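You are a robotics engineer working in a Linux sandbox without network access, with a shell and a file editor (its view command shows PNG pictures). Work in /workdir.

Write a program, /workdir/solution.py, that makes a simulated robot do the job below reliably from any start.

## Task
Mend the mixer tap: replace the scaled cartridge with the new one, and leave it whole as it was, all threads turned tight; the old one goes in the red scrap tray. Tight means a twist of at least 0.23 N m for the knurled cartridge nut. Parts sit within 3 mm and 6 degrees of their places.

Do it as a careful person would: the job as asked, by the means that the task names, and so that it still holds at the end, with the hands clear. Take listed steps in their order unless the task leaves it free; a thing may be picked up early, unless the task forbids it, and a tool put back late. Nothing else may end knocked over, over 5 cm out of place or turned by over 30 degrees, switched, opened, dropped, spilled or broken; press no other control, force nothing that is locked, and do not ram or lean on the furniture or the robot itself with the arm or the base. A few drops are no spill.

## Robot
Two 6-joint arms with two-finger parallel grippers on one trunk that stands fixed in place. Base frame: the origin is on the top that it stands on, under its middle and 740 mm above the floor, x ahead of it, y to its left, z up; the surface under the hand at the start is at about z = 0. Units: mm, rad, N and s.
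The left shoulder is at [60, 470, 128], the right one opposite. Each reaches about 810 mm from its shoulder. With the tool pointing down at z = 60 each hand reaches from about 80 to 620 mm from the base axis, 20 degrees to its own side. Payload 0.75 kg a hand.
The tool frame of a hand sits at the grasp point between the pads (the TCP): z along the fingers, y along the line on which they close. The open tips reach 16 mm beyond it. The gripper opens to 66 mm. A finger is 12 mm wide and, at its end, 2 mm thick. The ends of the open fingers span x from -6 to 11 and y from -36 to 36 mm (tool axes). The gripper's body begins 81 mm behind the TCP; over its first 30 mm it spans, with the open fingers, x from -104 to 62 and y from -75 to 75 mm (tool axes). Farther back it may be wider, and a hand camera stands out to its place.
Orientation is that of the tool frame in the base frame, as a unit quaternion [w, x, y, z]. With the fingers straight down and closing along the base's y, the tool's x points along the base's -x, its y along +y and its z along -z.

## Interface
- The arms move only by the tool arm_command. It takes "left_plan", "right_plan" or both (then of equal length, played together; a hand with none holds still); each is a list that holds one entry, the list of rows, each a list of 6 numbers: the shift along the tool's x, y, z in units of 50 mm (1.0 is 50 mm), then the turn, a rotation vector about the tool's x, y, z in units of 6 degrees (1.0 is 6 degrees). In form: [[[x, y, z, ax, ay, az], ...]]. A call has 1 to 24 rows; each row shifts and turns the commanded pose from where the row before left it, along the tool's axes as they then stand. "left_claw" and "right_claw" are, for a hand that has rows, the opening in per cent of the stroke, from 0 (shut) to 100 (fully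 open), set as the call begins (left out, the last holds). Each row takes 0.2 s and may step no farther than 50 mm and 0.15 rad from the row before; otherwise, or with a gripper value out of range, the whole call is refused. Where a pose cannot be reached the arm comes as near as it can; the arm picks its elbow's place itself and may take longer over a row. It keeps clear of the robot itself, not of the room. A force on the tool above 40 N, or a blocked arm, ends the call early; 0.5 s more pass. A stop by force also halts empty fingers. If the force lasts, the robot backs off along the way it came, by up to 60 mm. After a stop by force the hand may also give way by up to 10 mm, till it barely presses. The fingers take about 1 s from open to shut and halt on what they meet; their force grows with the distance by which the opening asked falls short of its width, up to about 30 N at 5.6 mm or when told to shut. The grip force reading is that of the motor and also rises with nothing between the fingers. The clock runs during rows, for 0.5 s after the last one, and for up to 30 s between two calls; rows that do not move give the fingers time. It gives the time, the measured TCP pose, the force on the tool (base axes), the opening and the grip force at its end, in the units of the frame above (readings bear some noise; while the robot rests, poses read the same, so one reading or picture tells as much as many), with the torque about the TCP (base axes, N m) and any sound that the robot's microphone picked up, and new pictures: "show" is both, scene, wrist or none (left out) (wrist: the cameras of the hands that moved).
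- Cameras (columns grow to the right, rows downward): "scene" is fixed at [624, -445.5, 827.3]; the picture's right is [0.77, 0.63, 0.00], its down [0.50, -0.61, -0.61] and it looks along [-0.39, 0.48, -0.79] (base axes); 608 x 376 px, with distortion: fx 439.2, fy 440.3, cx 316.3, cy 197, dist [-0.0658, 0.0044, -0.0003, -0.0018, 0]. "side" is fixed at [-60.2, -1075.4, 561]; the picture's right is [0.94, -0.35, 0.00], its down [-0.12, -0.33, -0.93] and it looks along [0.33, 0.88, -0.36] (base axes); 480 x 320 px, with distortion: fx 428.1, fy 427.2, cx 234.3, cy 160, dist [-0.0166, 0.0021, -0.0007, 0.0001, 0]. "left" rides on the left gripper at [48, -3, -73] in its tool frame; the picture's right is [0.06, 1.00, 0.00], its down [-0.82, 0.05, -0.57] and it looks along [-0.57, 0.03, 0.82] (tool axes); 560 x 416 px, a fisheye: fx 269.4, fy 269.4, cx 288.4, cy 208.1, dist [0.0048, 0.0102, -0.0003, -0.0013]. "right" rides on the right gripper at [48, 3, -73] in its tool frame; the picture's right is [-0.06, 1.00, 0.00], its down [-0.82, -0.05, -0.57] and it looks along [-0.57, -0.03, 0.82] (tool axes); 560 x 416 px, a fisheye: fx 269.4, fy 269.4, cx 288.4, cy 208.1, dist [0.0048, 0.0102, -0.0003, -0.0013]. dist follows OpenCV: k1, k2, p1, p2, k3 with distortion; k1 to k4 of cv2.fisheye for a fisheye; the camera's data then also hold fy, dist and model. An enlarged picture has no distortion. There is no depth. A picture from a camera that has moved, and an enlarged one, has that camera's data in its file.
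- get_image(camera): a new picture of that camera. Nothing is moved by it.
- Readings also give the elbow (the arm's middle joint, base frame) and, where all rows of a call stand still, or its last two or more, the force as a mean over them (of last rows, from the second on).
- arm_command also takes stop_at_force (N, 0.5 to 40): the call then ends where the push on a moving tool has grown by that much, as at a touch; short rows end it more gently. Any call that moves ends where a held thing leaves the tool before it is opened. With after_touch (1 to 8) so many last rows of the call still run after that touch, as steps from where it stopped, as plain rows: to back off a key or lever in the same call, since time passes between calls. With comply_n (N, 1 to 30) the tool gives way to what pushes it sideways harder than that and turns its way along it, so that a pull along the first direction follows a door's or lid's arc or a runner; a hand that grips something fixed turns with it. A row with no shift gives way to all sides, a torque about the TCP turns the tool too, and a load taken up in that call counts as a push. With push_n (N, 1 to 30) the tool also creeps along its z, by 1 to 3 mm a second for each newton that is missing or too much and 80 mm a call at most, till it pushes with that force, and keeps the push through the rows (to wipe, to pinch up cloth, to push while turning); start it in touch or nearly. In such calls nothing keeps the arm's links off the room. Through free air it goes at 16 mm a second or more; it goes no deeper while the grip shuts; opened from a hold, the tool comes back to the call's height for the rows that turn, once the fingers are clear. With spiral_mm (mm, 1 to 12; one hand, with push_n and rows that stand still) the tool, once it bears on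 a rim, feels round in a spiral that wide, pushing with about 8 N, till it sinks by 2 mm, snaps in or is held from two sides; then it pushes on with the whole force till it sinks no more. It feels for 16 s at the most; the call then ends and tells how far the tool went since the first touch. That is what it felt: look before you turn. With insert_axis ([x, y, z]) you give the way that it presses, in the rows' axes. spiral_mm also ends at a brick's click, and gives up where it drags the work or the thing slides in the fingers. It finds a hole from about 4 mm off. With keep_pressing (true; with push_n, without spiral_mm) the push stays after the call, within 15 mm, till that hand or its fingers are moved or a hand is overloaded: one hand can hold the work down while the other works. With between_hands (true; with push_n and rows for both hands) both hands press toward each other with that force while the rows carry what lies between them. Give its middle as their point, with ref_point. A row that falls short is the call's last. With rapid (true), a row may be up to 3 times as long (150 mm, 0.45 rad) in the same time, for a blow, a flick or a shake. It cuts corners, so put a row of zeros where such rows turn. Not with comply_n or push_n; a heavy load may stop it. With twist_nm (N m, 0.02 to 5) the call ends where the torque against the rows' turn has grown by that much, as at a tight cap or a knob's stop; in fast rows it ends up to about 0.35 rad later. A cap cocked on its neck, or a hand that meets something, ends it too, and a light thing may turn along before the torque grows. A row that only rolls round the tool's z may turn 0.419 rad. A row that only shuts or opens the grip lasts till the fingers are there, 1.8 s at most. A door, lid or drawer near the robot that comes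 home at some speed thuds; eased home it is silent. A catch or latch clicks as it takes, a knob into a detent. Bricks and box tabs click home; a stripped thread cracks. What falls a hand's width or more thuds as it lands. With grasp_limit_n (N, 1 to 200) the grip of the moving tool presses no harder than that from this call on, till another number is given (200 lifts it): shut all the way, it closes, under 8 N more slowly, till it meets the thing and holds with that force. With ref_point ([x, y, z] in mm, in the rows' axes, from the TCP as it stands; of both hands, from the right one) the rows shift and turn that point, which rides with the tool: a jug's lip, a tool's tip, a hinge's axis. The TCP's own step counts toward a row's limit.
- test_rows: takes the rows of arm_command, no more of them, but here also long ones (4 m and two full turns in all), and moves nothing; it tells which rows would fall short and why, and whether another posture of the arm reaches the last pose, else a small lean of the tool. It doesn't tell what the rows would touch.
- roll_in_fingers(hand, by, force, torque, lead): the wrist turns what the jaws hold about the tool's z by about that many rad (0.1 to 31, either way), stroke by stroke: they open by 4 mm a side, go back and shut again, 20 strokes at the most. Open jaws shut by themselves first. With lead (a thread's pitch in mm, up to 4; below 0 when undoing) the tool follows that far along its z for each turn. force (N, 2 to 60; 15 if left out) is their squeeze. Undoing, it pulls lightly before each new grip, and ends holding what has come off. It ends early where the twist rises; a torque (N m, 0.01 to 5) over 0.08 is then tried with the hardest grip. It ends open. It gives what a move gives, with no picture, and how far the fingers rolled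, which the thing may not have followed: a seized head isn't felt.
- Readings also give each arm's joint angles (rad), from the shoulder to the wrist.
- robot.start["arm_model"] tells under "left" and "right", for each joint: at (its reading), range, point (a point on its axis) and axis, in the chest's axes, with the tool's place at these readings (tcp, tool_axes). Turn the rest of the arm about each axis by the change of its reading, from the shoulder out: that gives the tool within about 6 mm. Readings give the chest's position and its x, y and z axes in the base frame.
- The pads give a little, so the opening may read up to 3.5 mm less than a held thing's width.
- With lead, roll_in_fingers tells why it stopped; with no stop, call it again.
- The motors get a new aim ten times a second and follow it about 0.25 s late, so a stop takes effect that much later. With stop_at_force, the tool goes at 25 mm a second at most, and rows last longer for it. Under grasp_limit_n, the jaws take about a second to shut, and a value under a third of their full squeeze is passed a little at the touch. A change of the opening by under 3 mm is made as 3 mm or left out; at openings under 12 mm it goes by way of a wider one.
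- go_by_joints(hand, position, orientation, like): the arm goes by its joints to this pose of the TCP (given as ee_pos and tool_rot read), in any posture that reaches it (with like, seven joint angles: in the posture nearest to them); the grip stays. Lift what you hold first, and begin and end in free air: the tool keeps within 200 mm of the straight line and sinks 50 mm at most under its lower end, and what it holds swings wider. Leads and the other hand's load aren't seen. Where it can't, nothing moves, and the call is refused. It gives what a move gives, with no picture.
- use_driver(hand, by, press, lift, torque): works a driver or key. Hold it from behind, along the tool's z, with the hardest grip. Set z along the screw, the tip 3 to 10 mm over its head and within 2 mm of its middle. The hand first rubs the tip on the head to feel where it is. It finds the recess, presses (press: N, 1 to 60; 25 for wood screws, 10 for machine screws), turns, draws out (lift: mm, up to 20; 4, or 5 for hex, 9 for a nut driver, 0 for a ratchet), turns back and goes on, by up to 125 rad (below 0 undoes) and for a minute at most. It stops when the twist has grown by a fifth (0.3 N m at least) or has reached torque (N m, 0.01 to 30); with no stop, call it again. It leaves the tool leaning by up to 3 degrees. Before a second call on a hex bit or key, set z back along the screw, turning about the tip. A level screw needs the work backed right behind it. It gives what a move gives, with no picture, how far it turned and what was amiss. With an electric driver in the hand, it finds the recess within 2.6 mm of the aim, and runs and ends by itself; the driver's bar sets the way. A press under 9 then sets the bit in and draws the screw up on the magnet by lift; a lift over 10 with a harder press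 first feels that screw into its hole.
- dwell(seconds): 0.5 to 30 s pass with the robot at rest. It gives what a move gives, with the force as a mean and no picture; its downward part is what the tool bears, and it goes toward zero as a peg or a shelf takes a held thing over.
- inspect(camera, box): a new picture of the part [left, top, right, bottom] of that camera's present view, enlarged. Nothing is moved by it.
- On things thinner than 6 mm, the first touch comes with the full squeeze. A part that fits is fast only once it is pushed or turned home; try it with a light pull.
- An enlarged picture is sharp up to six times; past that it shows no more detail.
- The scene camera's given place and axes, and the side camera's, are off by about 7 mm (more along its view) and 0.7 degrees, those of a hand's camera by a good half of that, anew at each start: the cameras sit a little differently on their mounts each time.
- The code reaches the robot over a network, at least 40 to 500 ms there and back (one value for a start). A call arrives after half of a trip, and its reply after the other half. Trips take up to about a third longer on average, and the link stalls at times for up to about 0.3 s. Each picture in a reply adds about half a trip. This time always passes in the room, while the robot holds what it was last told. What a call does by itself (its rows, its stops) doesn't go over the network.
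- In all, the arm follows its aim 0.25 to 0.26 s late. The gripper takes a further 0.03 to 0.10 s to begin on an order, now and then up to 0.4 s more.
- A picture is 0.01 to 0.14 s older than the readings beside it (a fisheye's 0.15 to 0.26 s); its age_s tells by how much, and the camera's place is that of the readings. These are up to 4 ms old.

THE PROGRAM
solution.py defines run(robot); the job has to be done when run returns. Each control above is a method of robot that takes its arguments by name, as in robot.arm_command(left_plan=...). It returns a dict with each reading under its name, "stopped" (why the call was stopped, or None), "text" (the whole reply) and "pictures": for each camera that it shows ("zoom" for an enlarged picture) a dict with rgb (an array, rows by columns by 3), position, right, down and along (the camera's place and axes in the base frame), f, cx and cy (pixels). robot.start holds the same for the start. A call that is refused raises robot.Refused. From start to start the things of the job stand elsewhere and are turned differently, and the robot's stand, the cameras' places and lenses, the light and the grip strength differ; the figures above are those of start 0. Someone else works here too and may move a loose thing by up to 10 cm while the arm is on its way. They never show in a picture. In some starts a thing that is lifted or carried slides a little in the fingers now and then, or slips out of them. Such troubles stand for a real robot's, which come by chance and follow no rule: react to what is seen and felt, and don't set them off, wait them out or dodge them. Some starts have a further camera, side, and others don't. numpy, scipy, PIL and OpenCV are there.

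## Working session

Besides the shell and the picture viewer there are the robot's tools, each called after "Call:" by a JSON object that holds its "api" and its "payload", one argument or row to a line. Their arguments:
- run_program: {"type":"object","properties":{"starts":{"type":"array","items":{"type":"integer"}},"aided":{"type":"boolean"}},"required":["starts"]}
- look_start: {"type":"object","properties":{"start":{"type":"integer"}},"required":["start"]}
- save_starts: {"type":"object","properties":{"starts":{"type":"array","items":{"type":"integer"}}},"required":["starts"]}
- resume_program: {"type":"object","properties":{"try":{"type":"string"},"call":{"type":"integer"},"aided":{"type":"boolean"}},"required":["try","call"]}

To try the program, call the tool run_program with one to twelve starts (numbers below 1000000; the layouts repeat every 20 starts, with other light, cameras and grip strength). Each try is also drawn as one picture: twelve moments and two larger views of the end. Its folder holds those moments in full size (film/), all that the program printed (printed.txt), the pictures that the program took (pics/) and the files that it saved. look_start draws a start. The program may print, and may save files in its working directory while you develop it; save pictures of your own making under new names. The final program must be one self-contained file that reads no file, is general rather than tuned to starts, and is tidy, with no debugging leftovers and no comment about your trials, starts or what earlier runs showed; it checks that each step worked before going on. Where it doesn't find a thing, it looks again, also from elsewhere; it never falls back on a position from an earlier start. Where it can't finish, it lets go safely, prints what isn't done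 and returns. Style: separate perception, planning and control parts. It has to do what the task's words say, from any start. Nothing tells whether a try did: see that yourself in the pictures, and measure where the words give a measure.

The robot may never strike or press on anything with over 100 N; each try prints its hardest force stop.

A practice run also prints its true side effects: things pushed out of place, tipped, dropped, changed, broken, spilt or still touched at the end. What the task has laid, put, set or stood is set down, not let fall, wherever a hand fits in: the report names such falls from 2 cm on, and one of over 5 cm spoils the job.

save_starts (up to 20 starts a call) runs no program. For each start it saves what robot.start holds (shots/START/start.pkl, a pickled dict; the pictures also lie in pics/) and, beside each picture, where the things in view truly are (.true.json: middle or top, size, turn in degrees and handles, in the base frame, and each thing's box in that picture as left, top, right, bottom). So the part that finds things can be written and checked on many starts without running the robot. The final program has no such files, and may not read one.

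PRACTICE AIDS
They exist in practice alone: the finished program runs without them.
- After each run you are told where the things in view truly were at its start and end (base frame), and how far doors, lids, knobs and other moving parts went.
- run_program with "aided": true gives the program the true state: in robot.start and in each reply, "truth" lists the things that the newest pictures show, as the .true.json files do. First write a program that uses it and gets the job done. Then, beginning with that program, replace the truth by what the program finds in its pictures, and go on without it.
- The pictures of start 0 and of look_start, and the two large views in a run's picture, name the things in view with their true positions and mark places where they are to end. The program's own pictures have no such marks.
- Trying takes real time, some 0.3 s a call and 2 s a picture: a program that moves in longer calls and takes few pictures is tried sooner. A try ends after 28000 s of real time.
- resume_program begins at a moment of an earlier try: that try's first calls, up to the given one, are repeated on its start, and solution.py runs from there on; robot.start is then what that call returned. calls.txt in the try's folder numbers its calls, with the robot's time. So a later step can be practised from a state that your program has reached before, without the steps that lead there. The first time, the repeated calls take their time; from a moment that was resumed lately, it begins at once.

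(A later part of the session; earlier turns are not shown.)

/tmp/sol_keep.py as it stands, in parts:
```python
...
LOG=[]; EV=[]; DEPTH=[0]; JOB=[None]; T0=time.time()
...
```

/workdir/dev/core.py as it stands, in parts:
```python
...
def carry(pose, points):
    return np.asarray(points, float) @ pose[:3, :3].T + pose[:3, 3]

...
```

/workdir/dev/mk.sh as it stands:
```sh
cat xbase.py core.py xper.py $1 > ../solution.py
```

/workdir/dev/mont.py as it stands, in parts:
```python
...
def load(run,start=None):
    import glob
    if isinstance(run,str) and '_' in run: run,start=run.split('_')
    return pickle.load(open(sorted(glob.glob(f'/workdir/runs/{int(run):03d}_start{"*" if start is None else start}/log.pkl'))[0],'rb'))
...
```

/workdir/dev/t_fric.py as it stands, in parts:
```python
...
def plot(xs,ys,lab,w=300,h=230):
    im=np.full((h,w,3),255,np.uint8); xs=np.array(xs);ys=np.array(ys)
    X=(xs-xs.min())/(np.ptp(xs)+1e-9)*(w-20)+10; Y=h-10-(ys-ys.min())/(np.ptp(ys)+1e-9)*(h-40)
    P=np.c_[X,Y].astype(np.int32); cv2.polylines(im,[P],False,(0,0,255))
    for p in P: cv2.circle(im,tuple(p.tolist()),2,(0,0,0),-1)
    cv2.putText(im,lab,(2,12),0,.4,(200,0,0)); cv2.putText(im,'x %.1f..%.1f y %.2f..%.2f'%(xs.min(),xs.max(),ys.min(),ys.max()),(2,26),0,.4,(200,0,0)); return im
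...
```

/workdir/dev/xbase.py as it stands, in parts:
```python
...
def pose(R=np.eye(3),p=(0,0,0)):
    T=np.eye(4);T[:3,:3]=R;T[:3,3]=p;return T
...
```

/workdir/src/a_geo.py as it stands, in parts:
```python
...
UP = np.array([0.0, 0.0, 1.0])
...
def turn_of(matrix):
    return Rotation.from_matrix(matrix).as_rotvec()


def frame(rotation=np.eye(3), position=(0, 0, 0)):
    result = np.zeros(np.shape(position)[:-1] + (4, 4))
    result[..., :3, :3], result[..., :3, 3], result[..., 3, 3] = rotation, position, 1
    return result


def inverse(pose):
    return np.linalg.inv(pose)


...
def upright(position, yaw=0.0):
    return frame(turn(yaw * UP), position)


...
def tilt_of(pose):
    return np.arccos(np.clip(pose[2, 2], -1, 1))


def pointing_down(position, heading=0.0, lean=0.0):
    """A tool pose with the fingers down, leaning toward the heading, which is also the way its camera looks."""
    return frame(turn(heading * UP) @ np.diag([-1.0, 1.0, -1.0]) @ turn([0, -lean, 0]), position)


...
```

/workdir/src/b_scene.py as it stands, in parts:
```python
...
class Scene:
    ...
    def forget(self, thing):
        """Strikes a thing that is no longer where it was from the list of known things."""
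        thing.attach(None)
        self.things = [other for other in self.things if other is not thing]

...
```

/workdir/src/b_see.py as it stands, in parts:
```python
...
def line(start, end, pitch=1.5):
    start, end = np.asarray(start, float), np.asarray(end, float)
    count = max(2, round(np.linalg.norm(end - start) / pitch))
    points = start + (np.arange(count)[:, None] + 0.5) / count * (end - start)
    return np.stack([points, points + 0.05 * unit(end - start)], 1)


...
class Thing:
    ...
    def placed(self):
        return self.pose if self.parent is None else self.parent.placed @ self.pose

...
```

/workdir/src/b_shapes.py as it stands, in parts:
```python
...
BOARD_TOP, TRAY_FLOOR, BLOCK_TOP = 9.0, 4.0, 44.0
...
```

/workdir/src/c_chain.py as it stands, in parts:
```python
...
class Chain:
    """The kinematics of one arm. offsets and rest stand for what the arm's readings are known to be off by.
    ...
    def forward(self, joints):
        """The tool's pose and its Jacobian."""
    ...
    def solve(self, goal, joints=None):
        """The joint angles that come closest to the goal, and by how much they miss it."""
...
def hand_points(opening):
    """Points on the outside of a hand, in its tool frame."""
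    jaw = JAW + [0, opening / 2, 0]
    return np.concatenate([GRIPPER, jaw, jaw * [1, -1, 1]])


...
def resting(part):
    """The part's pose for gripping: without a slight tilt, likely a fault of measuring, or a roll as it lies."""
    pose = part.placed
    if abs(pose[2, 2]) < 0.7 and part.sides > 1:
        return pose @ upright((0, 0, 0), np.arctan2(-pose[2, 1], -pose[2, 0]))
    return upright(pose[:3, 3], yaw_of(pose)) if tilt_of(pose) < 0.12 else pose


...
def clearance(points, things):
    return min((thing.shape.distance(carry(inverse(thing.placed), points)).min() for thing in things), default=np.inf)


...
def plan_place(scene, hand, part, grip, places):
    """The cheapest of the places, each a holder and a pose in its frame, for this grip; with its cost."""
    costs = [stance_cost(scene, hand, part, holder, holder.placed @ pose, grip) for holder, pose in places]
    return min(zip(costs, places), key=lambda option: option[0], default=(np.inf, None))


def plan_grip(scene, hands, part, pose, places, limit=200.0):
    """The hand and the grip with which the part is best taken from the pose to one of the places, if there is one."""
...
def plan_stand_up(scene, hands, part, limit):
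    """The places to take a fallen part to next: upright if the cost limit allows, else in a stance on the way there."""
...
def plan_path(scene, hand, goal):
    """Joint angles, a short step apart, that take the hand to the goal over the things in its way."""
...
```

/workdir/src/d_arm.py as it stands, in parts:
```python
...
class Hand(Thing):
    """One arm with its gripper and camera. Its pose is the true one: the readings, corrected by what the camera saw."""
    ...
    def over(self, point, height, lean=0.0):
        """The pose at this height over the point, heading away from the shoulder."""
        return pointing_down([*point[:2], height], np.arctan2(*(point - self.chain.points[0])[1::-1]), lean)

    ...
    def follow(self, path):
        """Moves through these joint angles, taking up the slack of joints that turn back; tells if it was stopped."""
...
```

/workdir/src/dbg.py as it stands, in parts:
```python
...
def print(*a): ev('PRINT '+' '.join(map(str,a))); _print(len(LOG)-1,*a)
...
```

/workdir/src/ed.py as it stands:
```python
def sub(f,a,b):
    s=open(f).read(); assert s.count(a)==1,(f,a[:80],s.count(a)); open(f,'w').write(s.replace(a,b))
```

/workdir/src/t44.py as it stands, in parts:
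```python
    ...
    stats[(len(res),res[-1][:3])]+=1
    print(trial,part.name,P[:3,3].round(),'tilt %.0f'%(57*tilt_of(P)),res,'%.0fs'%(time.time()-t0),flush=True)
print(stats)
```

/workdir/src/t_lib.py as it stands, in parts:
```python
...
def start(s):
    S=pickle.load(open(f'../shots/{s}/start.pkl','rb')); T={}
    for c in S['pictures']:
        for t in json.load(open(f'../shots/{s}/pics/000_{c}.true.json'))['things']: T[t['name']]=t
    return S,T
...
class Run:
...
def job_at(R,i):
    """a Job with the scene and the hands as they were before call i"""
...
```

```bash
cd /workdir/src; cat a_geo.py | sed -n 1,100p; sed -n 1,215p c_chain.py
```

```text
"""Replaces the cartridge of a mixer tap.

The program has four parts: geometry, perception (edge models fitted to the pictures), planning (grips, places
and paths) and control (the arms and the steps of the job). Lengths are in mm and angles in rad. Poses are 4 x 4
matrices in the frame of the work board: its origin is on the table under the tap, x points to the back, z up.
"""

import itertools
from collections import namedtuple

import cv2
import numpy as np
from scipy.spatial.transform import Rotation


class Trouble(Exception):
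    """A step did not work, but may be tried again."""


class Fatal(Exception):
    """The job cannot be finished."""


# ----------------------------------------------------------------------------------------------------------------------
# Geometry
# ----------------------------------------------------------------------------------------------------------------------

UP = np.array([0.0, 0.0, 1.0])


def turn(vector):
    vector = np.asarray(vector, float)
    return cv2.Rodrigues(vector)[0] if vector.ndim == 1 else Rotation.from_rotvec(vector).as_matrix()


def turn_of(matrix):
    return Rotation.from_matrix(matrix).as_rotvec()


def frame(rotation=np.eye(3), position=(0, 0, 0)):
    result = np.zeros(np.shape(position)[:-1] + (4, 4))
    result[..., :3, :3], result[..., :3, 3], result[..., 3, 3] = rotation, position, 1
    return result


def inverse(pose):
    return np.linalg.inv(pose)


def carry(pose, points):
    return np.asarray(points, float) @ pose[:3, :3].T + pose[:3, 3]


def nudged(pose, change):
    """The pose shifted by change[:3] and turned about its own origin by change[3:]; also for many changes at once."""
    return frame(turn(change[..., 3:]) @ pose[:3, :3], pose[:3, 3] + change[..., :3])


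def gap(goal, pose):
    """The change that takes a pose to the goal."""
    return np.concatenate([goal[:3, 3] - pose[:3, 3], turn_of(goal[:3, :3] @ pose[:3, :3].T)])


def raised(pose, by):
    return frame(pose[:3, :3], pose[:3, 3] + by * UP)


def upright(position, yaw=0.0):
    return frame(turn(yaw * UP), position)


def yaw_of(pose):
    return np.arctan2(pose[1, 0] - pose[0, 1], pose[0, 0] + pose[1, 1])


def tilt_of(pose):
    return np.arccos(np.clip(pose[2, 2], -1, 1))


def pointing_down(position, heading=0.0, lean=0.0):
    """A tool pose with the fingers down, leaning toward the heading, which is also the way its camera looks."""
    return frame(turn(heading * UP) @ np.diag([-1.0, 1.0, -1.0]) @ turn([0, -lean, 0]), position)


def unit(vectors):
    vectors = np.asarray(vectors, float)
    return vectors / (np.linalg.norm(vectors, axis=-1, keepdims=True) + 1e-12)


def wrapped(angle, period=2 * np.pi):
    return (angle + period / 2) % period - period / 2


def steps(half_width, pitch):
    return np.arange(-round(half_width / pitch), round(half_width / pitch) + 1) * pitch


def grid(x=0, y=0, z=0, about_x=0, about_y=0, about_z=0):
    """All changes that combine these values."""
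    return np.stack(np.meshgrid(x, y, z, about_x, about_y, about_z, indexing="ij"), -1).reshape(-1, 6).astype(float)


# ----------------------------------------------------------------------------------------------------------------------
# Planning
# ----------------------------------------------------------------------------------------------------------------------

class Chain:
    """The kinematics of one arm. offsets and rest stand for what the arm's readings are known to be off by.

    spin is 1 if the last joint's angle grows counterclockwise, as seen from behind the tool, and -1 otherwise.
    """

    MARGIN = np.array([0.1, 0.1, 0.35, 0.1, 0.1, 0.1])

    def __init__(self, start, side, base):
        model = start["arm_model"][side]
        self.moving = [i for i, axis in enumerate(model["axis"]) if np.linalg.norm(axis) > 0.5]
        chest = base @ frame(np.transpose(start["chest axes"]), start["chest position"])
        self.zero = np.array(model["at"])[self.moving]
        self.low, self.high = np.array(model["range"])[self.moving].T + [self.MARGIN, -self.MARGIN]
        self.low[1] = -0.2  # an upper arm that leans farther back could meet the room
        self.points = carry(chest, model["point"])[self.moving]
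        self.axes = unit(model["axis"])[self.moving] @ chest[:3, :3].T
        self.tool = chest @ frame(Rotation.from_matrix(np.transpose(model["tool_axes"])).as_matrix(), model["tcp"])
        self.spin = -np.sign(self.axes[5] @ self.tool[:3, 2])
        self.offsets, self.rest = np.zeros(6), np.zeros(6)

    def forward(self, joints):
        """The tool's pose and its Jacobian."""
        rotation, shift, axes, points = np.eye(3), np.zeros(3), [], []
        for axis, point, angle in zip(self.axes, self.points, joints + self.offsets - self.zero):
            axes.append(rotation @ axis)
            points.append(rotation @ point + shift)
            rotation = rotation @ turn(axis * angle)
            shift = points[-1] - rotation @ point
        pose = nudged(frame(rotation, shift) @ self.tool, self.rest)
        return pose, np.vstack([np.cross(axes, pose[:3, 3] - points).T, np.transpose(axes)])

    def solve(self, goal, joints=None):
        """The joint angles that come closest to the goal, and by how much they miss it."""
        scale, joints = np.repeat([1.0, 200.0], 3), (self.zero if joints is None else joints).copy()
        pose = self.forward(joints)[0]
        bearings = [np.arctan2(*(end[:2, 3] - self.points[0, :2])[::-1]) for end in (goal, pose)]
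        swing = wrapped(bearings[0] - bearings[1])
        joints[0] += swing * np.sign(self.axes[0, 2])
        joints[5] = wrapped(joints[5] + self.spin * (yaw_of(goal @ inverse(pose)) - swing))
        for _ in range(20):
            pose, jacobian = self.forward(joints)
            miss, jacobian = gap(goal, pose) * scale, jacobian * scale[:, None]
            for _ in range(2):
                step = np.linalg.solve(jacobian.T @ jacobian + 25 * np.eye(6), jacobian.T @ miss)
                jacobian = jacobian * np.where(step < 0, joints > self.low, joints < self.high)
            joints, last = np.clip(joints + step / max(1, np.abs(step).max() / 0.4), self.low, self.high), joints
            if np.abs(joints - last).max() < 2e-4:
                break
        return joints, np.linalg.norm(miss)

    def strain(self, poses):
        """A cost for taking these poses one after the other: a stretched arm is less exact."""
        joints, cost = None, 0.0
        for pose in poses:
            joints, miss = self.solve(pose, joints)
            cost += 20 * miss + 30 * max(0, 0.85 - joints[2]) + 40 * max(0, abs(joints[5]) - 2.6) + 0.2 * abs(joints[5])
        return cost


# The tool's pose in a part's frame, and the part's width between the pads.
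Grip = namedtuple("Grip", "pose width")

PADS = np.array([3.0, 0.0, 9.0])
LEANS, ALL_LEANS = np.radians([0, 7, 14, 21, 28]), np.radians(np.arange(-177, 180, 6))
HOVER, ROOM = 55.0, 15.0
GRIPPER = np.concatenate([grid(np.linspace(-104, 62, 9), np.linspace(-75, 75, 8), [-81, -111]),
                          grid(steps(22, 22) + 50, steps(22, 22), -62),
                          grid(steps(45, 45), steps(45, 45), [-140, -180, -220])])[:, :3]
JAW = np.concatenate([grid(np.linspace(x0, x1, 3), np.linspace(y0, y1, 3), z)[:, :3] for x0, x1, y0, y1, z in
                      [*np.linspace((-2, 10, 0, 3, 16), (-20, 19, 5, 25, -34), 5),
                       (-24, 24, 6, 38, -45), (-27, 29, 7, 50, -55)]])


def hand_points(opening):
    """Points on the outside of a hand, in its tool frame."""
    jaw = JAW + [0, opening / 2, 0]
    return np.concatenate([GRIPPER, jaw, jaw * [1, -1, 1]])


def opening_for(width):
    return min(66.0, width + 25)


def grip_on(hold, heading, lean, pads=PADS):
    return Grip(hold.pose @ pointing_down((0, 0, 0), heading, lean) @ frame(position=-pads), hold.width)


def grips_on(scene, part, pose):
    """The grips worth trying on the part at this pose."""
    from_above = part.pull if part.parent is scene.tap else part.holds[0]
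    holds, leans = ([from_above], LEANS) if pose[2, 2] > 0.7 else (part.holds, ALL_LEANS)
    return [grip_on(hold, heading, lean) for hold in holds for lean in leans
            for heading in (hold.headings if abs(pose[2, 2]) > 0.7 else ENDWISE)]


def resting(part):
    """The part's pose for gripping: without a slight tilt, likely a fault of measuring, or a roll as it lies."""
    pose = part.placed
    if abs(pose[2, 2]) < 0.7 and part.sides > 1:
        return pose @ upright((0, 0, 0), np.arctan2(-pose[2, 1], -pose[2, 0]))
    return upright(pose[:3, 3], yaw_of(pose)) if tilt_of(pose) < 0.12 else pose


def lift_from(part, holder, scene):
    """How far the part is raised from the holder, and how far over it a hand begins its approach."""
    return max(40.0, part.clear + 12 - part.seat) if holder is scene.tap else HOVER


def clearance(points, things):
    return min((thing.shape.distance(carry(inverse(thing.placed), points)).min() for thing in things), default=np.inf)


def stance_cost(scene, hand, part, holder, pose, grip):
    """A cost for having the hand at this grip with the part at the pose."""
    tool = pose @ grip.pose
    body = carry(tool, GRIPPER)
    if tool[2, 2] > 0 or body[:, 2].min() < BOARD_TOP + 6:
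        return np.inf
    others = [thing for thing in scene.things
              if thing is not part and not (holder is scene.tap and scene.tap in (thing, thing.parent))]
    points, lift = carry(tool, hand_points(opening_for(grip.width))), lift_from(part, holder, scene)
    if clearance(points + lift * UP, others) < 6:
        return np.inf
    room = min(clearance(points + rise * UP, others) for rise in (0, lift / 3, 2 * lift / 3))
    crowding = 3 * max(0.0, ROOM - room) + 20 * max(0.0, 3 - room)
    floor = scene.floor(pose[:3, 3] * [1, 1, 0])
    lowness = max(0.0, BOARD_TOP + 20 - body[:, 2].min()) + 20 * max(0.0, floor - 1 - points[:, 2].min())
    astride_edge = 50 * (len({scene.floor(tip) for tip in points[points[:, 2] < BOARD_TOP + 4]}) > 1)
    toward_leaflet = sum(max(0.0, (some[:, 0] - 130 - 0.4 * some[:, 2]).max()) for some in (body, points))
    return crowding + lowness + astride_edge + toward_leaflet + hand.chain.strain([raised(tool, lift), tool])


def plan_place(scene, hand, part, grip, places):
    """The cheapest of the places, each a holder and a pose in its frame, for this grip; with its cost."""
    costs = [stance_cost(scene, hand, part, holder, holder.placed @ pose, grip) for holder, pose in places]
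    return min(zip(costs, places), key=lambda option: option[0], default=(np.inf, None))


def plan_grip(scene, hands, part, pose, places, limit=200.0):
    """The hand and the grip with which the part is best taken from the pose to one of the places, if there is one."""
    options = []
    for hand, grip in itertools.product(hands, grips_on(scene, part, pose)):
        tool = pose @ grip.pose
        cost = 12 * (np.pi - tilt_of(tool)) + hand.parked + stance_cost(scene, hand, part, part.parent, pose, grip)
        for failed in part.failed_grips:
            cost += 40 * max(0, 1 - np.linalg.norm(gap(tool, failed) / np.repeat([30, 0.6], 3)))
        options.append((cost, hand, grip))
    best = (limit, None)
    for cost, hand, grip in sorted(options, key=lambda option: option[0]):
        if cost < best[0]:
            best = min(best, (cost + plan_place(scene, hand, part, grip, places)[0], (hand, grip)), key=lambda b: b[0])
    return best[1]


def plan_spots(scene, hands, part, stances, room=65):
    """Free places on the board for the part in these stances, one for each hand that has a good one in easy reach."""
    others, options = [thing for thing in scene.things if thing is not part], []
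    spots = grid(steps(100, 20), steps(300, 20), BOARD_TOP)[:, :3]
    from_tap = np.linalg.norm(spots[:, :2] - scene.tap.pose[:2, 3], axis=1)
    costs = 0.02 * np.abs(spots[:, 1]) + (90 + room - from_tap).clip(0)
    for i, spot in enumerate(spots):
        points = part.footprint + spot
        beyond = np.maximum(np.abs(points[:, 0] + 15) - 110, np.abs(points[:, 1]) - 305).max()
        costs[i] += 2 * max(0, beyond) + 0.02 * max(0, room - clearance(points + 17 * UP, others)) ** 2
    for hand in hands:
        reach = np.linalg.norm(spots[:, :2] - hand.chain.points[0, :2], axis=1)
        total = costs + 0.3 * (np.abs(reach - 370) - 110).clip(0)
        options.append((total.min(), spots[total.argmin()]))
    best = min(cost for cost, _ in options)
    return [(scene.board, upright(spot) @ stance) for cost, spot in options if cost < best + 20 for stance in stances]


def turned(stances, yaws=AROUND):
    return [upright((0, 0, 0), yaw) @ stance for stance in stances for yaw in yaws]


def plan_stand_up(scene, hands, part, limit):
    """The places to take a fallen part to next: upright if the cost limit allows, else in a stance on the way there."""
    def spots(stances):
        return [place for hand in hands for place in plan_spots(scene, [hand], part, turned(stances), 110)]

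    def feasible(pose, places, limit):
        return plan_grip(scene, hands, part, pose, places, limit) is not None

    places, pose = spots(part.righted), resting(part)
    if feasible(pose, places, limit):
        return places
    inverted = pose[2, 2] < -0.7
    stances = part.inverted if inverted and part is scene.lever else part.lying
    easy = [(holder, between) for holder, between in spots(stances) if feasible(between, places, limit - 25)]
    if not inverted or part is scene.lever:
        return easy
    places = [(holder, lying @ upright((0, 0, 0), roll)) for holder, lying in easy for roll in AROUND[:6]]
    if feasible(pose, places, limit):
        return places
    return [(holder, between) for holder, between in spots(part.inverted)
            if not easy or min(np.hypot(*gap(between, lying)[:2]) for _, lying in easy) < part.height]


def plan_view(hand, point, height=200):
    """A pose within easy reach from which the hand's camera has a free view of the point on the table."""
    shoulder = hand.chain.points[0, :2]
    way = point[:2] - shoulder
    reach = np.clip(np.linalg.norm(way), 330, 720 - height)
    lean = np.arctan2(np.linalg.norm(way) - reach, height).clip(-0.4, 0.6)
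    return pointing_down([*(shoulder + reach * unit(way)), height], np.arctan2(way[1], way[0]), lean)
```

```bash
cd /workdir/src; cat t_lib.py; cat t45.py | head -50; cat mk.sh; cat ed.py; ls /workdir/runs/074_start221
```

```text
import sys,pickle,json,time,glob; sys.path.insert(0,'../dev')
exec(''.join(open('/workdir/src/'+f).read() for f in('a_geo.py','b_see.py','b_shapes.py','b_scene.py','c_chain.py','d_arm.py','e_job.py')))
from mont import mont
np.set_printoptions(precision=2,suppress=True,linewidth=200)
def overlay(pic,camera,targets,things,scale=1,gamma=.8,view=None):
    v=view or View(pic); im=cv2.resize(np.clip(255*(pic['rgb']/255)**gamma,0,255).astype(np.uint8),None,fx=scale,fy=scale,interpolation=cv2.INTER_CUBIC)
    for t in targets:
        for e,_ in visible_edges(t,camera,things):
            uv=v.project(carry(inverse(camera.placed)@t.placed,e[:,0]))
            for u in uv[v.shows(uv)]: cv2.circle(im,tuple(np.round(((u+.5)*scale-.5)*8).astype(int).tolist()),9,(0,255,0),-1,cv2.LINE_AA,3)
    return im
def start(s):
    S=pickle.load(open(f'../shots/{s}/start.pkl','rb')); T={}
    for c in S['pictures']:
        for t in json.load(open(f'../shots/{s}/pics/000_{c}.true.json'))['things']: T[t['name']]=t
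    return S,T
def rpose(r,h): w,x,y,z=r[h+'_tool_rot']; return frame(Rotation.from_quat([x,y,z,w]).as_matrix(),r[h+'_ee_pos'])
class Run:
    def __init__(s,name):
        a,b=(name.split('_')+['*'])[:2]; s.dir=sorted(glob.glob(f'/workdir/runs/{int(a):03d}_start{b}'))[0]
        s.LOG,s.EV=pickle.load(open(s.dir+'/log.pkl','rb'))
    def pic(s,i):
        c,p=list(s.LOG[i][2]['pictures'].items())[0]; return s.LOG[i][1].get('camera',c),dict(p,rgb=cv2.imdecode(p['rgb'],1))
    def state(s,i,after=True):
        """scene + camera as known after (or before) the work on picture i"""
        if after:
            j=i
            while j+1<len(s.LOG) and s.LOG[j+1][0]=='inspect' and s.LOG[j][0]=='get_image': j+=1
            E=[e for e in s.EV if e[0]==j and e[1].strip().startswith(('measure','locate'))]; S=E[-1][2] if E else s.LOG[i][3]
        else: S=s.LOG[i][3]
        sc=Scene(); N={t.name:t for t in vars(sc).values() if isinstance(t,Thing)}; cams={}
        for h in('left','right'):
            H=N[h+' hand']=Thing(h+' hand',Shape(),S[h+' hand'][0]); H.opening=S[h+' hand'][2]; cams[h]=Thing('camera',Shape(),S[h+' hand'][1],H)
        sc.things=[N[n] for n in S if not n.endswith('hand')]
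        for t in sc.things: t.pose,t.parent=S[t.name][0],N.get(S[t.name][1])
        sc.N=N
        return sc,cams[s.LOG[i][1]['camera']]
    def view(s,i,cam):
        v=View(s.pic(i)[1])
        for o in finger_outlines(cam.parent.opening): v.cover(carry(inverse(cam.pose),loop(o,3)[None,:,0]),0.012)
        return v
    def show(s,i,w=600,raw=False):
        sc,cam=s.state(i); p=s.pic(i)[1]
        return overlay(p,cam,[] if raw else sc.things,sc.things,w/p['rgb'].shape[1],view=s.view(i,cam))
    def truth(s,i):
        return {t['name']:t for t in s.LOG[i][2].get('truth',[])}
def job_at(R,i):
    """a Job with the scene and the hands as they were before call i"""
    class Rb: Refused=RuntimeError
    rb=Rb(); st=dict(R.LOG[0][2]); st['pictures']={c:dict(p,rgb=cv2.imdecode(p['rgb'],1)) for c,p in st['pictures'].items()}; rb.start=st
    S=R.LOG[i][3]; r=next(l[2] for l in R.LOG[i-1::-1] if 'left_ee_pos' in l[2]); J=Job(rb); sc=J.scene
    o=next(l for l in open(R.dir+'/trace.txt') if 'locate' in l); base=None
    ee=np.array(st['left_ee_pos'])+st['right_ee_pos']; S0=next(l[3] for l in R.LOG if l[3] and 'left hand' in l[3]); d=(ee-S0['left hand'][0][:3,3]-S0['right hand'][0][:3,3])/2
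    base=inverse(upright([220+50*round((d[0]-220)/50),-20+50*round((d[1]+20)/50),0]))
    N={t.name:t for t in vars(sc).values() if isinstance(t,Thing)}
    for h in('left','right'):
        H=N[h+' hand']=Hand(rb,h,base,st); H.read(r); H.pose=S[h+' hand'][0]; H.learn(False); H.camera.pose=S[h+' hand'][1]; J.hands.append(H)
    sc.things=[N[n] for n in S if not n.endswith('hand')]
    for t in sc.things: t.pose,t.parent=S[t.name][0],N.get(S[t.name][1])
    return J
from t_lib import *
R=Run('65_195')
for x,y,yaw in eval(sys.argv[1]):
    J=job_at(R,len(R.LOG)-8); sc=J.scene; part=sc.lever; sc.forget(part)
    best=min((upright([0,0,BOARD_TOP],a)@st for st in part.lying for a in np.arange(0,6.28,.02)),key=lambda P:np.linalg.norm(P[:2,2]-[-np.sin(yaw),np.cos(yaw)])+np.linalg.norm(P[:2,0]-[np.cos(yaw),np.sin(yaw)]))
    best[:2,3]=x,y; part.pose=best; sc.things.append(part)
    for h in J.hands:
        g=h.over(sc.tap.pose[:3,3],200,0.2) if h.side=='left' else pointing_down([h.chain.points[0][0]+330,h.chain.points[0][1]+40,240])
        h.joints=h.chain.solve(g)[0]; h.pose=h.chain.forward(h.joints)[0]; h.opening=66; h.parked=h.side!='left'
    for att in range(5):
        t0=time.time(); places=plan_stand_up(sc,J.hands,part,70); plan=plan_grip(sc,J.hands,part,resting(part),places)
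        if plan is None: print('nogrip'); break
        hand,grip=plan; planned=resting(part)@grip.pose; goal=raised(planned,55)
        c=lambda o,T:round(clearance(carry(goal,hand_points(o)),T))
        try: plan_path(sc,hand,goal); r='ok'
        except Trouble as e: r=str(e)[-22:]; part.failed_grips.append(planned)
        print((x,y,yaw),hand.side,'w',grip.width,'z',planned[:3,2],r,'clear66',c(66,sc.things),'planned',c(opening_for(grip.width),sc.things),'%.0fs'%(time.time()-t0),flush=True)
        if r=='ok': break
cd /workdir/src; cat a_geo.py b_see.py b_shapes.py b_scene.py c_chain.py d_arm.py e_job.py $@ > ../solution.py; python3 -c "import ast;ast.parse(open('../solution.py').read())"
def sub(f,a,b):
    s=open(f).read(); assert s.count(a)==1,(f,a[:80],s.count(a)); open(f,'w').write(s.replace(a,b))
calls.txt
film
film.png
log.pkl
pics
printed.txt
solution.py
trace.txt
```

```bash
cd /workdir/src; cat > t50.py <<'EOF'
from t_lib import *
R=Run('74_221'); J=job_at(R,len(R.LOG)-8); sc=J.scene; rng=np.random.default_rng(0)
bad=tot=0; worst=np.zeros(3)
class H2(Hand):
    def run(s,rows,opening=None,**k):
        global bad,worst
        rows=np.array(rows); a,b=np.linalg.norm(rows[:,:3],axis=1),np.linalg.norm(rows[:,3:],axis=1)
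        worst=np.maximum(worst,[a.max(),b.max(),len(rows)])
        if a.max()>50 or b.max()>.15 or len(rows)>24: bad+=1; s.first=np.argmax((a>50)|(b>.15))+1; F.append(s.first)
        P=s.nominal.forward(s.joints+s.slack)[0]
    def _aim_at(s,aims,**k):
        r=Hand._aim_at(s,aims,**k); s.joints=aims[-1]-s.PLAY*rng.uniform(-1.5,1.5,6); s.slack=aims[-1]-s.joints; return r
F=[]
for n in range(400):
    h=J.hands[n%2]; h.__class__=H2
    def rp(): return pointing_down([rng.uniform(-150,60),rng.uniform(100,300)*(1 if h.side=='left' else -1),rng.uniform(90,200)],rng.uniform(-2,2),rng.uniform(-1.2,1.2))
    q,m=h.chain.solve(rp())
    if m>3: continue
    h.joints=q; h.pose=h.chain.forward(q)[0]; h.slack=h.PLAY*rng.choice([-2,-1,1,2],6)
    try: path=plan_path(sc,h,rp())
    except Trouble: continue
    tot+=1; h.follow(path)
print('paths',tot,'refused',bad,'rows',F,'worst',worst)
EOF
python3 t50.py
```

```text
paths 226 refused 0 rows [] worst [26.15  0.13 24.  ]
```

```bash
cd /workdir/runs; awk '$2>440 && $2<720 {printf "%s:%s:%s ", $1,$2,substr($4,1,3)}' 075_start234/calls.txt | fold -w 200; echo; ls 041_start93; grep -n -B14 -A6 "refused" 041_start93/trace.txt | cut -c1-220 | head -70
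```

```text
226:440.9:arm 227:446.7:arm 228:449.3:arm 229:450.7:dwe 230:451.0:get 231:451.5:ins 232:453.2:dwe 233:453.5:ins 234:455.4:arm 235:456.8:arm 236:458.1:arm 237:459.3:arm 238:460.5:arm 239:461.9:arm 240:
463.1:arm 241:464.6:arm 242:466.4:arm 243:467.8:dwe 244:468.1:ins 245:474.4:arm 246:478.6:arm 247:480.0:arm 248:485.7:arm 249:487.5:arm 250:488.9:dwe 251:489.2:get 252:489.7:ins 253:491.7:arm 254:493.
1:arm 255:494.5:dwe 256:494.8:ins 257:496.4:arm 258:497.6:arm 259:498.8:arm 260:500.0:arm 261:501.6:arm 262:503.3:arm 263:504.9:arm 264:510.6:arm 265:513.6:arm 266:515.0:dwe 267:515.3:get 268:515.8:in
s 269:517.5:arm 270:518.9:arm 271:520.2:arm 272:521.6:dwe 273:521.9:ins 274:523.5:arm 275:524.7:arm 276:525.9:arm 277:527.1:arm 278:528.4:arm 279:530.0:arm 280:531.2:arm 281:532.4:arm 282:533.6:arm 28
3:534.9:arm 284:536.1:arm 285:538.6:arm 286:539.8:arm 287:541.0:arm 288:542.4:arm 289:543.6:arm 290:545.0:dwe 291:545.4:ins 292:570.0:arm 293:575.5:arm 294:577.9:arm 295:602.7:arm 296:604.3:arm 297:62
8.3:arm 298:629.7:dwe 299:630.0:get 300:630.5:ins 301:635.3:arm 302:639.7:arm 303:641.3:arm 304:642.5:arm 305:670.1:arm 306:674.9:arm 307:676.3:dwe 308:676.6:get 309:677.1:ins 310:678.9:arm 311:680.3:
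arm 312:681.7:dwe 313:682.0:ins 314:683.5:arm 315:684.8:arm 316:686.0:arm 317:687.2:arm 318:688.4:arm 319:689.6:arm 320:690.9:arm 321:692.1:arm 322:693.8:arm 323:695.0:arm 324:696.2:arm 325:697.6:arm 
calls.txt
film.png
printed.txt
solution.pygrep: 041_start93/trace.txt: No such file or directory
```

```bash
cd /workdir; cat > solution.py <<'EOF'
def run(robot):
    print(robot.start["text"][:1500])
EOF
```

```text
(no output)
```

Call:
{"api": "resume_program", "payload": {
  "try": "075_start234",
  "call": 293
}}

```text
start 234: the program ran to its end; ended at 576 s after 0 calls; force stops 0; side effects: none; picture: runs/076_start234/film.png
truly, at the start (base frame, mm): new cartridge middle [196.0, 178.0, 38.0], turned -100.0 degrees; cartridge cover middle [220.0, -20.0, 124.0], turned -90.0 degrees; mixer lever middle [191.0, -20.0, 156.0], turned -90.0 degrees; mixer scrap top [155.0, -225.0, 13.0], turned -90.0 degrees; basin mixer tap middle [192.0, -20.0, 63.0], turned -90.0 degrees; tap leaflet middle [481.0, 21.0, 133.0], turned -91.0 degrees; grey work board middle [210.0, -20.0, 11.0], turned -90.0 degrees; red scrap tray middle [155.0, -225.0, 20.0], turned -90.0 degrees
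truly, at the end (base frame, mm): new cartridge middle [221.0, -20.0, 130.0], turned -180.0 degrees; cartridge cover middle [279.0, -266.0, 26.0], turned -90.0 degrees; knurled cartridge nut middle [103.0, 103.0, 22.0], turned -6.0 degrees; mixer lever middle [247.0, 260.0, 20.0], turned -89.0 degrees; mixer scrap top [155.0, -225.0, 13.0], turned -90.0 degrees; basin mixer tap middle [192.0, -20.0, 63.0], turned -90.0 degrees; grey work board middle [210.0, -20.0, 11.0], turned -90.0 degrees; red scrap tray middle [155.0, -225.0, 20.0], turned -90.0 degrees; tap leaflet middle [481.0, 21.0, 133.0], turned -91.0 degrees
clock: 575.5
left_ee_pos: [111.5, 85.5, 206.0]
left_tool_rot: [-0.071, 0.899, 0.31, 0.301]
left_contact_force: [-1.3, -14.8, 2.0]
left_wrist_torque: [-0.01, 0.15, 0.14]
left_opening: 64.8
left_finger_force: 0.0
left_joint angles: [1.677, 0.321, 0.0, 1.337, -0.503, 1.869, -0.857]
left_elbow: [44.0, 320.0, 393.9]
left hand out of reach, approached as far as the arm can: row 23 (row 23: the arm would meet the robot's body; short by 6.0 mm and 0.052 rad)
right_ee_pos: [388.1, -432.2, 239.5]
right_tool_rot: [-0.01, -0.027, 0.999, 0.029]
right_contact_force: [0.1, -0.1, 0.4]
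right_wrist_torque: [0.01, -0.04, 0.05]
right_opening: 31.9
right_finger_force: 0.0
right_joint angles: [0.08, -0.086, 0.0, 1.634, 0.059, 1.611, 0.026]
right_elbow: [94.0, -466.9, 432.1]
left joints allow a turn about the tool's z of: [2.094, -3.84]
chest position: [-0.1, -0.2, 128.0]
chest axes: [[1.0, 0.0, 0.0], [0.0, 1.0, 0.0], [0.0, 0.0, 1.0]]
```

```bash
cd /workdir; cp final_v10.py solution.py; md5sum solution.py
```

```text
342b645ef3e3041750a62665c01c838b  solution.py
```

View /workdir/start0/pics/000_side.png

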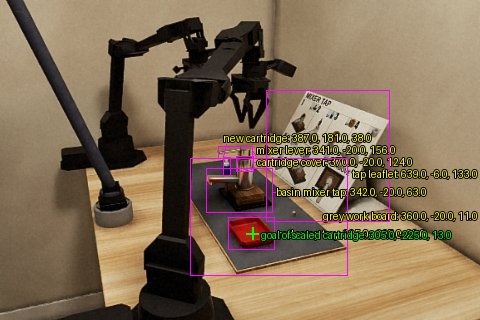

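```bash
cd /workdir/src; cat > t51.py <<'EOF'
import pickle,glob,re,collections
C=collections.Counter(); n=0
for d in sorted(glob.glob('/workdir/runs/0[5-7]*_start*/log.pkl')):
    try: LOG,EV=pickle.load(open(d,'rb'))
    except Exception as e: continue
    n+=1
    for i,l in enumerate(LOG):
        t=l[2].get('text','')
        for ln in t.split('\n'):
            if 'out of reach' in ln or 'short by' in ln:
                side=ln.split()[0]
                print(d.split('/')[-2],i,ln[-110:],[round(v) for v in l[2][side+'_ee_pos']])
print(n)
EOF
python3 t51.py | tail -50
```

```text
057_start120 308 r as the arm can: row 1 (row 1: the arm can't take that pose from this posture; short by 0.0 mm and 0.052 rad) [368, -15, 164]
065_start199 417 of reach, approached as far as the arm can: row 1 (row 1: the arm is stretched; short by 0.0 mm and 0.052 rad) [369, -14, 132]
122
```

```bash
cd /workdir/src; cat > probe.py <<'EOF'

def run(robot):
    import pickle
    S=robot.start; out=[]
    w,x,y,z=S['left_tool_rot']; P=frame(Rotation.from_quat([x,y,z,w]).as_matrix(),S['left_ee_pos'])
    ch=Chain(S,'left',np.eye(4)); rng=np.random.default_rng(1); n=0
    while n<700:
        G=pointing_down([rng.uniform(20,260),rng.uniform(-60,260),rng.uniform(20,300)],rng.uniform(-2.2,1.5),rng.uniform(-0.3,1.5))
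        q,m=ch.solve(G)
        if m>1: continue
        n+=1; M=inverse(P)@G
        try: t=robot.test_rows(left_plan=[[np.r_[M[:3,3]/50,turn_of(M[:3,:3])/np.radians(6)].tolist()]])['text']
        except robot.Refused as e: t='refused '+str(e)
        out.append((G,q,t))
        if n<4: print(t[:400])
    pickle.dump((out,{k:v for k,v in S.items() if k!='pictures'}),open('probe.pkl','wb'))
EOF
cat a_geo.py b_see.py b_shapes.py b_scene.py c_chain.py probe.py > ../solution.py
```

```text
(no output)
```

Call:
{"api": "resume_program", "payload": {
  "try": "075_start234",
  "call": 3
}}

```text
start 234: the program ran to its end; ended at 238 s after 700 calls; force stops 0; side effects: none; picture: runs/077_start234/film.png
truly, at the start (base frame, mm): new cartridge middle [196.0, 178.0, 38.0], turned -100.0 degrees; cartridge cover middle [220.0, -20.0, 124.0], turned -90.0 degrees; mixer lever middle [191.0, -20.0, 156.0], turned -90.0 degrees; mixer scrap top [155.0, -225.0, 13.0], turned -90.0 degrees; basin mixer tap middle [192.0, -20.0, 63.0], turned -90.0 degrees; tap leaflet middle [481.0, 21.0, 133.0], turned -91.0 degrees; grey work board middle [210.0, -20.0, 11.0], turned -90.0 degrees; red scrap tray middle [155.0, -225.0, 20.0], turned -90.0 degrees
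truly, at the end (base frame, mm): new cartridge middle [196.0, 178.0, 38.0], turned -100.0 degrees; cartridge cover middle [220.0, -20.0, 124.0], turned -90.0 degrees; mixer lever middle [191.0, -20.0, 156.0], turned -90.0 degrees; mixer scrap top [155.0, -225.0, 13.0], turned -90.0 degrees; basin mixer tap middle [192.0, -20.0, 63.0], turned -90.0 degrees; grey work board middle [210.0, -20.0, 11.0], turned -90.0 degrees; tap leaflet middle [481.0, 21.0, 133.0], turned -91.0 degrees; red scrap tray middle [155.0, -225.0, 20.0], turned -90.0 degrees
every row is in reach
every row is in reach
every row is in reach
```

```bash
cd /workdir; cp final_v10.py solution.py; md5sum solution.py; ls runs | tail -2
```

```text
342b645ef3e3041750a62665c01c838b  solution.py
076_start234
077_start234
```

```bash
cd /workdir/src; cat > t52.py <<'EOF'
from t_lib import *
import collections,re
out,S=pickle.load(open('../runs/077_start234/probe.pkl','rb'))
print(collections.Counter(re.sub(r'[-\d.]+','#',t)[:170] for _,_,t in out).most_common(8))
ch=Chain(S,'left',np.eye(4))
body=np.array(["robot's body" in t for _,_,t in out]); ok=np.array([t.startswith('every row') for _,_,t in out])
import matplotlib; matplotlib.use('Agg'); import matplotlib.pyplot as plt
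fig,ax=plt.subplots(1,3,figsize=(15,5))
pts=hand_points(66)
A=np.concatenate([carry(G,pts) for (G,_,_),o in zip(out,ok) if o])
ax[0].plot(A[:,0],A[:,1],'.',ms=1); ax[0].set_xlim(-200,200); ax[0].set_ylim(-200,200)
m=abs(A[:,1])<30; ax[1].plot(A[m,0],A[m,2],'.',ms=1); ax[1].set_xlim(-200,200); ax[1].set_ylim(0,500)
r=np.array([np.hypot(*carry(G,pts)[:,:2].T).min() for G,_,_ in out]); zz=np.array([carry(G,pts)[np.hypot(*carry(G,pts)[:,:2].T).argmin(),2] for G,_,_ in out])
ax[2].plot(r[ok],zz[ok],'g.'); ax[2].plot(r[body],zz[body],'r.'); ax[2].plot(r[~body&~ok],zz[~body&~ok],'k.')
plt.tight_layout(); plt.savefig('../v/a.png',dpi=70)
EOF
python3 t52.py
```

```text
[('every row is in reach', 621), ("left hand would fall short: row # (row #: the arm would meet the robot's body; short by # mm and # rad; no clear posture reaches the last pose from here; it does with the", 35), ("left hand would fall short: row # (row #: the arm would meet the robot's body; short by # mm and # rad; no clear posture reaches the last pose from here)", 30), ("left hand would fall short: row # (row #: the arm can't take that pose from this posture; short by # mm and # rad; another posture of the arm reaches the last pose)", 12), ("left hand would fall short: row # (row #: the arm would meet the robot's body; short by # mm and # rad; another posture of the arm reaches the last pose)", 2)]Traceback (most recent call last):
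  File "/workdir/src/t52.py", line 7, in <module>
    import matplotlib; matplotlib.use('Agg'); import matplotlib.pyplot as plt
    ^^^^^^^^^^^^^^^^^
ModuleNotFoundError: No module named 'matplotlib'
```

```bash
cd /workdir/src; cat > t52.py <<'EOF'
from t_lib import *
out,S=pickle.load(open('../runs/077_start234/probe.pkl','rb'))
ch=Chain(S,'left',np.eye(4))
body=np.array(["robot's body" in t for _,_,t in out]); ok=np.array([t.startswith('every row') for _,_,t in out])
pts=hand_points(66)
im=np.full((500,1500,3),255,np.uint8)
def dot(k,x,y,c,r=1): cv2.circle(im,(int(500*k+x),int(499-y)),r,c,-1)
A=np.concatenate([carry(G,pts) for (G,_,_),o in zip(out,ok) if o])
for p in A[(abs(A[:,0])<250)&(abs(A[:,1])<250)][::2]: dot(0,p[0]+250,p[1]+250,(0,0,0),0)
for p in A[(abs(A[:,0])<250)&(abs(A[:,1])<25)]: dot(1,p[0]+250,p[2],(0,0,0),0)
for k in (0,1): cv2.line(im,(500*k+250,0),(500*k+250,500),(0,0,255))
cv2.line(im,(0,250),(500,250),(0,0,255))
R=[]
for (G,_,_),o,b in zip(out,ok,body):
    P=carry(G,pts); d=np.hypot(*P[:,:2].T); i=d.argmin(); R.append(d[i]); dot(2,2*d[i],P[i,2],(0,160,0) if o else (0,0,255) if b else (0,0,0),3)
R=np.array(R)
for a in range(0,130,10): m=(R>=a)&(R<a+10); print(a,ok[m].sum(),body[m].sum())
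cv2.imwrite('../v/a.png',cv2.resize(im,None,fx=.75,fy=.75,interpolation=cv2.INTER_AREA))
EOF
python3 t52.py
```

```text
0 69 51
10 25 13
20 23 2
30 29 1
40 33 0
50 32 0
60 42 0
70 34 0
80 33 0
90 31 0
100 39 0
110 33 0
120 20 0
```

View /workdir/v/a.png

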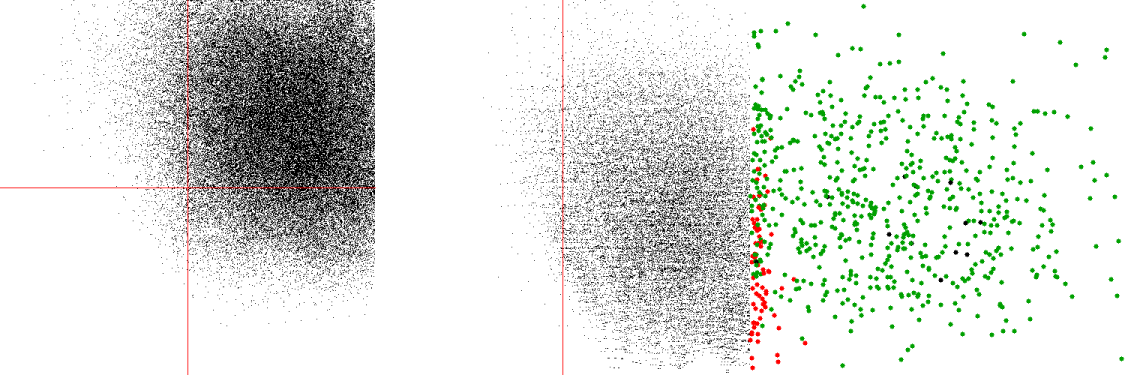

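```bash
cd /workdir/src; cat > t53.py <<'EOF'
from t_lib import *
out,S=pickle.load(open('../runs/077_start234/probe.pkl','rb'))
body=np.array(["robot's body" in t for _,_,t in out]); ok=np.array([t.startswith('every row') for _,_,t in out])
pts=hand_points(66); P=np.array([carry(G,pts) for G,_,_ in out])
res=[]
for x0 in (-20,-10,0,10):
  for s in (0,.1,.15,.2,.25,.3,.35,.4):
   for sy in (-.1,0,.1):
    d=np.hypot(P[...,0]-x0+s*P[...,2],P[...,1]+sy*P[...,2]).min(1)
    r=d[body].max(); res.append(((d[ok]<=r).sum(),x0,s,sy,round(r),np.round(np.sort(d[body])[-4:])))
for r in sorted(res,key=lambda r:r[0])[:8]: print(r)
print([r for r in res if r[1]==0 and r[3]==0])
EOF
python3 t53.py
```

```text
(np.int64(34), 0, 0.4, 0.1, 55, array([47., 54., 54., 55.]))
(np.int64(37), -10, 0.4, 0.1, 64, array([55., 60., 64., 64.]))
(np.int64(38), -10, 0.35, 0.1, 58, array([50., 50., 57., 58.]))
(np.int64(42), 0, 0.35, 0.1, 53, array([43., 45., 49., 53.]))
(np.int64(43), -20, 0.4, 0.1, 74, array([62., 63., 72., 74.]))
(np.int64(43), 10, 0.4, 0.1, 52, array([42., 44., 45., 52.]))
(np.int64(44), -20, 0.35, 0.1, 68, array([57., 60., 61., 68.]))
(np.int64(45), -10, 0.3, 0.1, 55, array([44., 49., 53., 55.]))
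[(np.int64(140), 0, 0, 0, 37, array([19., 21., 29., 37.])), (np.int64(86), 0, 0.1, 0, 33, array([20., 22., 32., 33.])), (np.int64(76), 0, 0.15, 0, 35, array([26., 26., 28., 35.])), (np.int64(71), 0, 0.2, 0, 38, array([26., 31., 32., 38.])), (np.int64(59), 0, 0.25, 0, 39, array([27., 37., 38., 39.])), (np.int64(57), 0, 0.3, 0, 45, array([34., 41., 43., 45.])), (np.int64(53), 0, 0.35, 0, 51, array([40., 44., 49., 51.])), (np.int64(52), 0, 0.4, 0, 57, array([45., 46., 53., 57.]))]
```

```bash
cd /workdir/src; cat > t54.py <<'EOF'
from t_lib import *
import os
# a logged run with the same layout (start mod 20 == 14)
d=[x for x in sorted(glob.glob('/workdir/runs/0[5-7]*_start*/log.pkl')) if int(x.split('start')[1].split('/')[0])%20==14][-1]
R=Run(d.split('/')[-2].replace('_start','_')); print(R.dir)
def mast(h,P): x,y,z=carry(inverse(h.base),P).T; return np.hypot(x+.3*z,y).min()-45
for kind,x,y in eval(sys.argv[1]):
    J=job_at(R,len(R.LOG)-8); sc=J.scene; part=getattr(sc,kind); sc.forget(part)
    B=J.hands[0].base; p=carry(B,[x,y,0])
    part.pose=upright([p[0],p[1],BOARD_TOP])@(part.inverted if kind=='nut' else part.lying)[0]; sc.things.append(part)
    for h in J.hands:
        g=h.over(sc.tap.pose[:3,3],200,0.2) if h.side=='left' else pointing_down([h.chain.points[0][0]+330,h.chain.points[0][1]+40,240])
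        h.joints=h.chain.solve(g)[0]; h.pose=h.chain.forward(h.joints)[0]; h.opening=66; h.parked=h.side!='left'
    t0=time.time(); places=plan_stand_up(sc,J.hands,part,70); plan=plan_grip(sc,J.hands,part,resting(part),places)
    if plan is None: print('nogrip'); continue
    hand,grip=plan; planned=resting(part)@grip.pose; holder,pose=plan_place(sc,hand,part,grip,places)[1]; T=holder.placed@pose@grip.pose
    print(kind,x,y,hand.side,'z',planned[:3,2],'mast %.0f'%mast(hand,carry(planned,hand_points(60))),'to',carry(inverse(B),pose[:3,3]),'tilt %.0f'%np.degrees(tilt_of(pose)),'mast %.0f'%mast(hand,carry(T,hand_points(60))),'%.0fs'%(time.time()-t0),flush=True)
EOF
A="[('nut',103,103),('nut',115,-100),('new',110,70),('cover',120,120)]"; python3 t54.py "$A"
python3 - <<'EOF'
from ed import sub
sub('c_chain.py',"""        self.offsets, self.rest = np.zeros(6), np.zeros(6)

""","""        self.base, self.offsets, self.rest = base, np.zeros(6), np.zeros(6)

    def mast_room(self, points):
        \"\"\"How far these points stay from the robot's mast, which stands between the arms and leans back.\"\"\"
        x, y, z = carry(inverse(self.base), points).T
        return np.hypot(x + 0.3 * z, y).min() - 45

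""")
sub('c_chain.py',"""    room = min(clearance(points + rise * UP, others) for rise in (0, lift / 3, 2 * lift / 3))
""","""    room = min(clearance(points + rise * UP, others) for rise in (0, lift / 3, 2 * lift / 3))
    room = min(room, hand.chain.mast_room(points))
""")
EOF
echo after; python3 t54.py "$A"
```

```text
/workdir/runs/073_start214
nut 103 103 left z [ 0.55  0.31 -0.78] mast -39 to [131.26 246.5   29.  ] tilt 90 mast 201 19s
nut 115 -100 right z [ 0.31  0.55 -0.78] mast 53 to [120. 240.  35.] tilt 180 mast 73 22s
new 110 70 left z [ 0.05 -0.   -1.  ] mast 7 to [144.68 145.75  21.5 ] tilt 90 mast 87 14s
cover 120 120 left z [-0.63  0.   -0.78] mast 106 to [120. 240.   9.] tilt 0 mast 120 2s
after
/workdir/runs/073_start214
nut 103 103 left z [-0.08 -0.14 -0.99] mast 62 to [120. 240.  35.] tilt 180 mast 128 21s
nut 115 -100 right z [ 0.31  0.55 -0.78] mast 53 to [120. 240.  35.] tilt 180 mast 73 30s
new 110 70 left z [ 0.45  0.   -0.89] mast 10 to [ 95.32 174.25  21.5 ] tilt 90 mast 84 19s
cover 120 120 left z [-0.63  0.   -0.78] mast 106 to [120. 240.   9.] tilt 0 mast 120 3s
```

```bash
cd /workdir/src; sh mk.sh dbg.py; awk 'length>120' ?_*.py | wc -l
```

```text
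9
```

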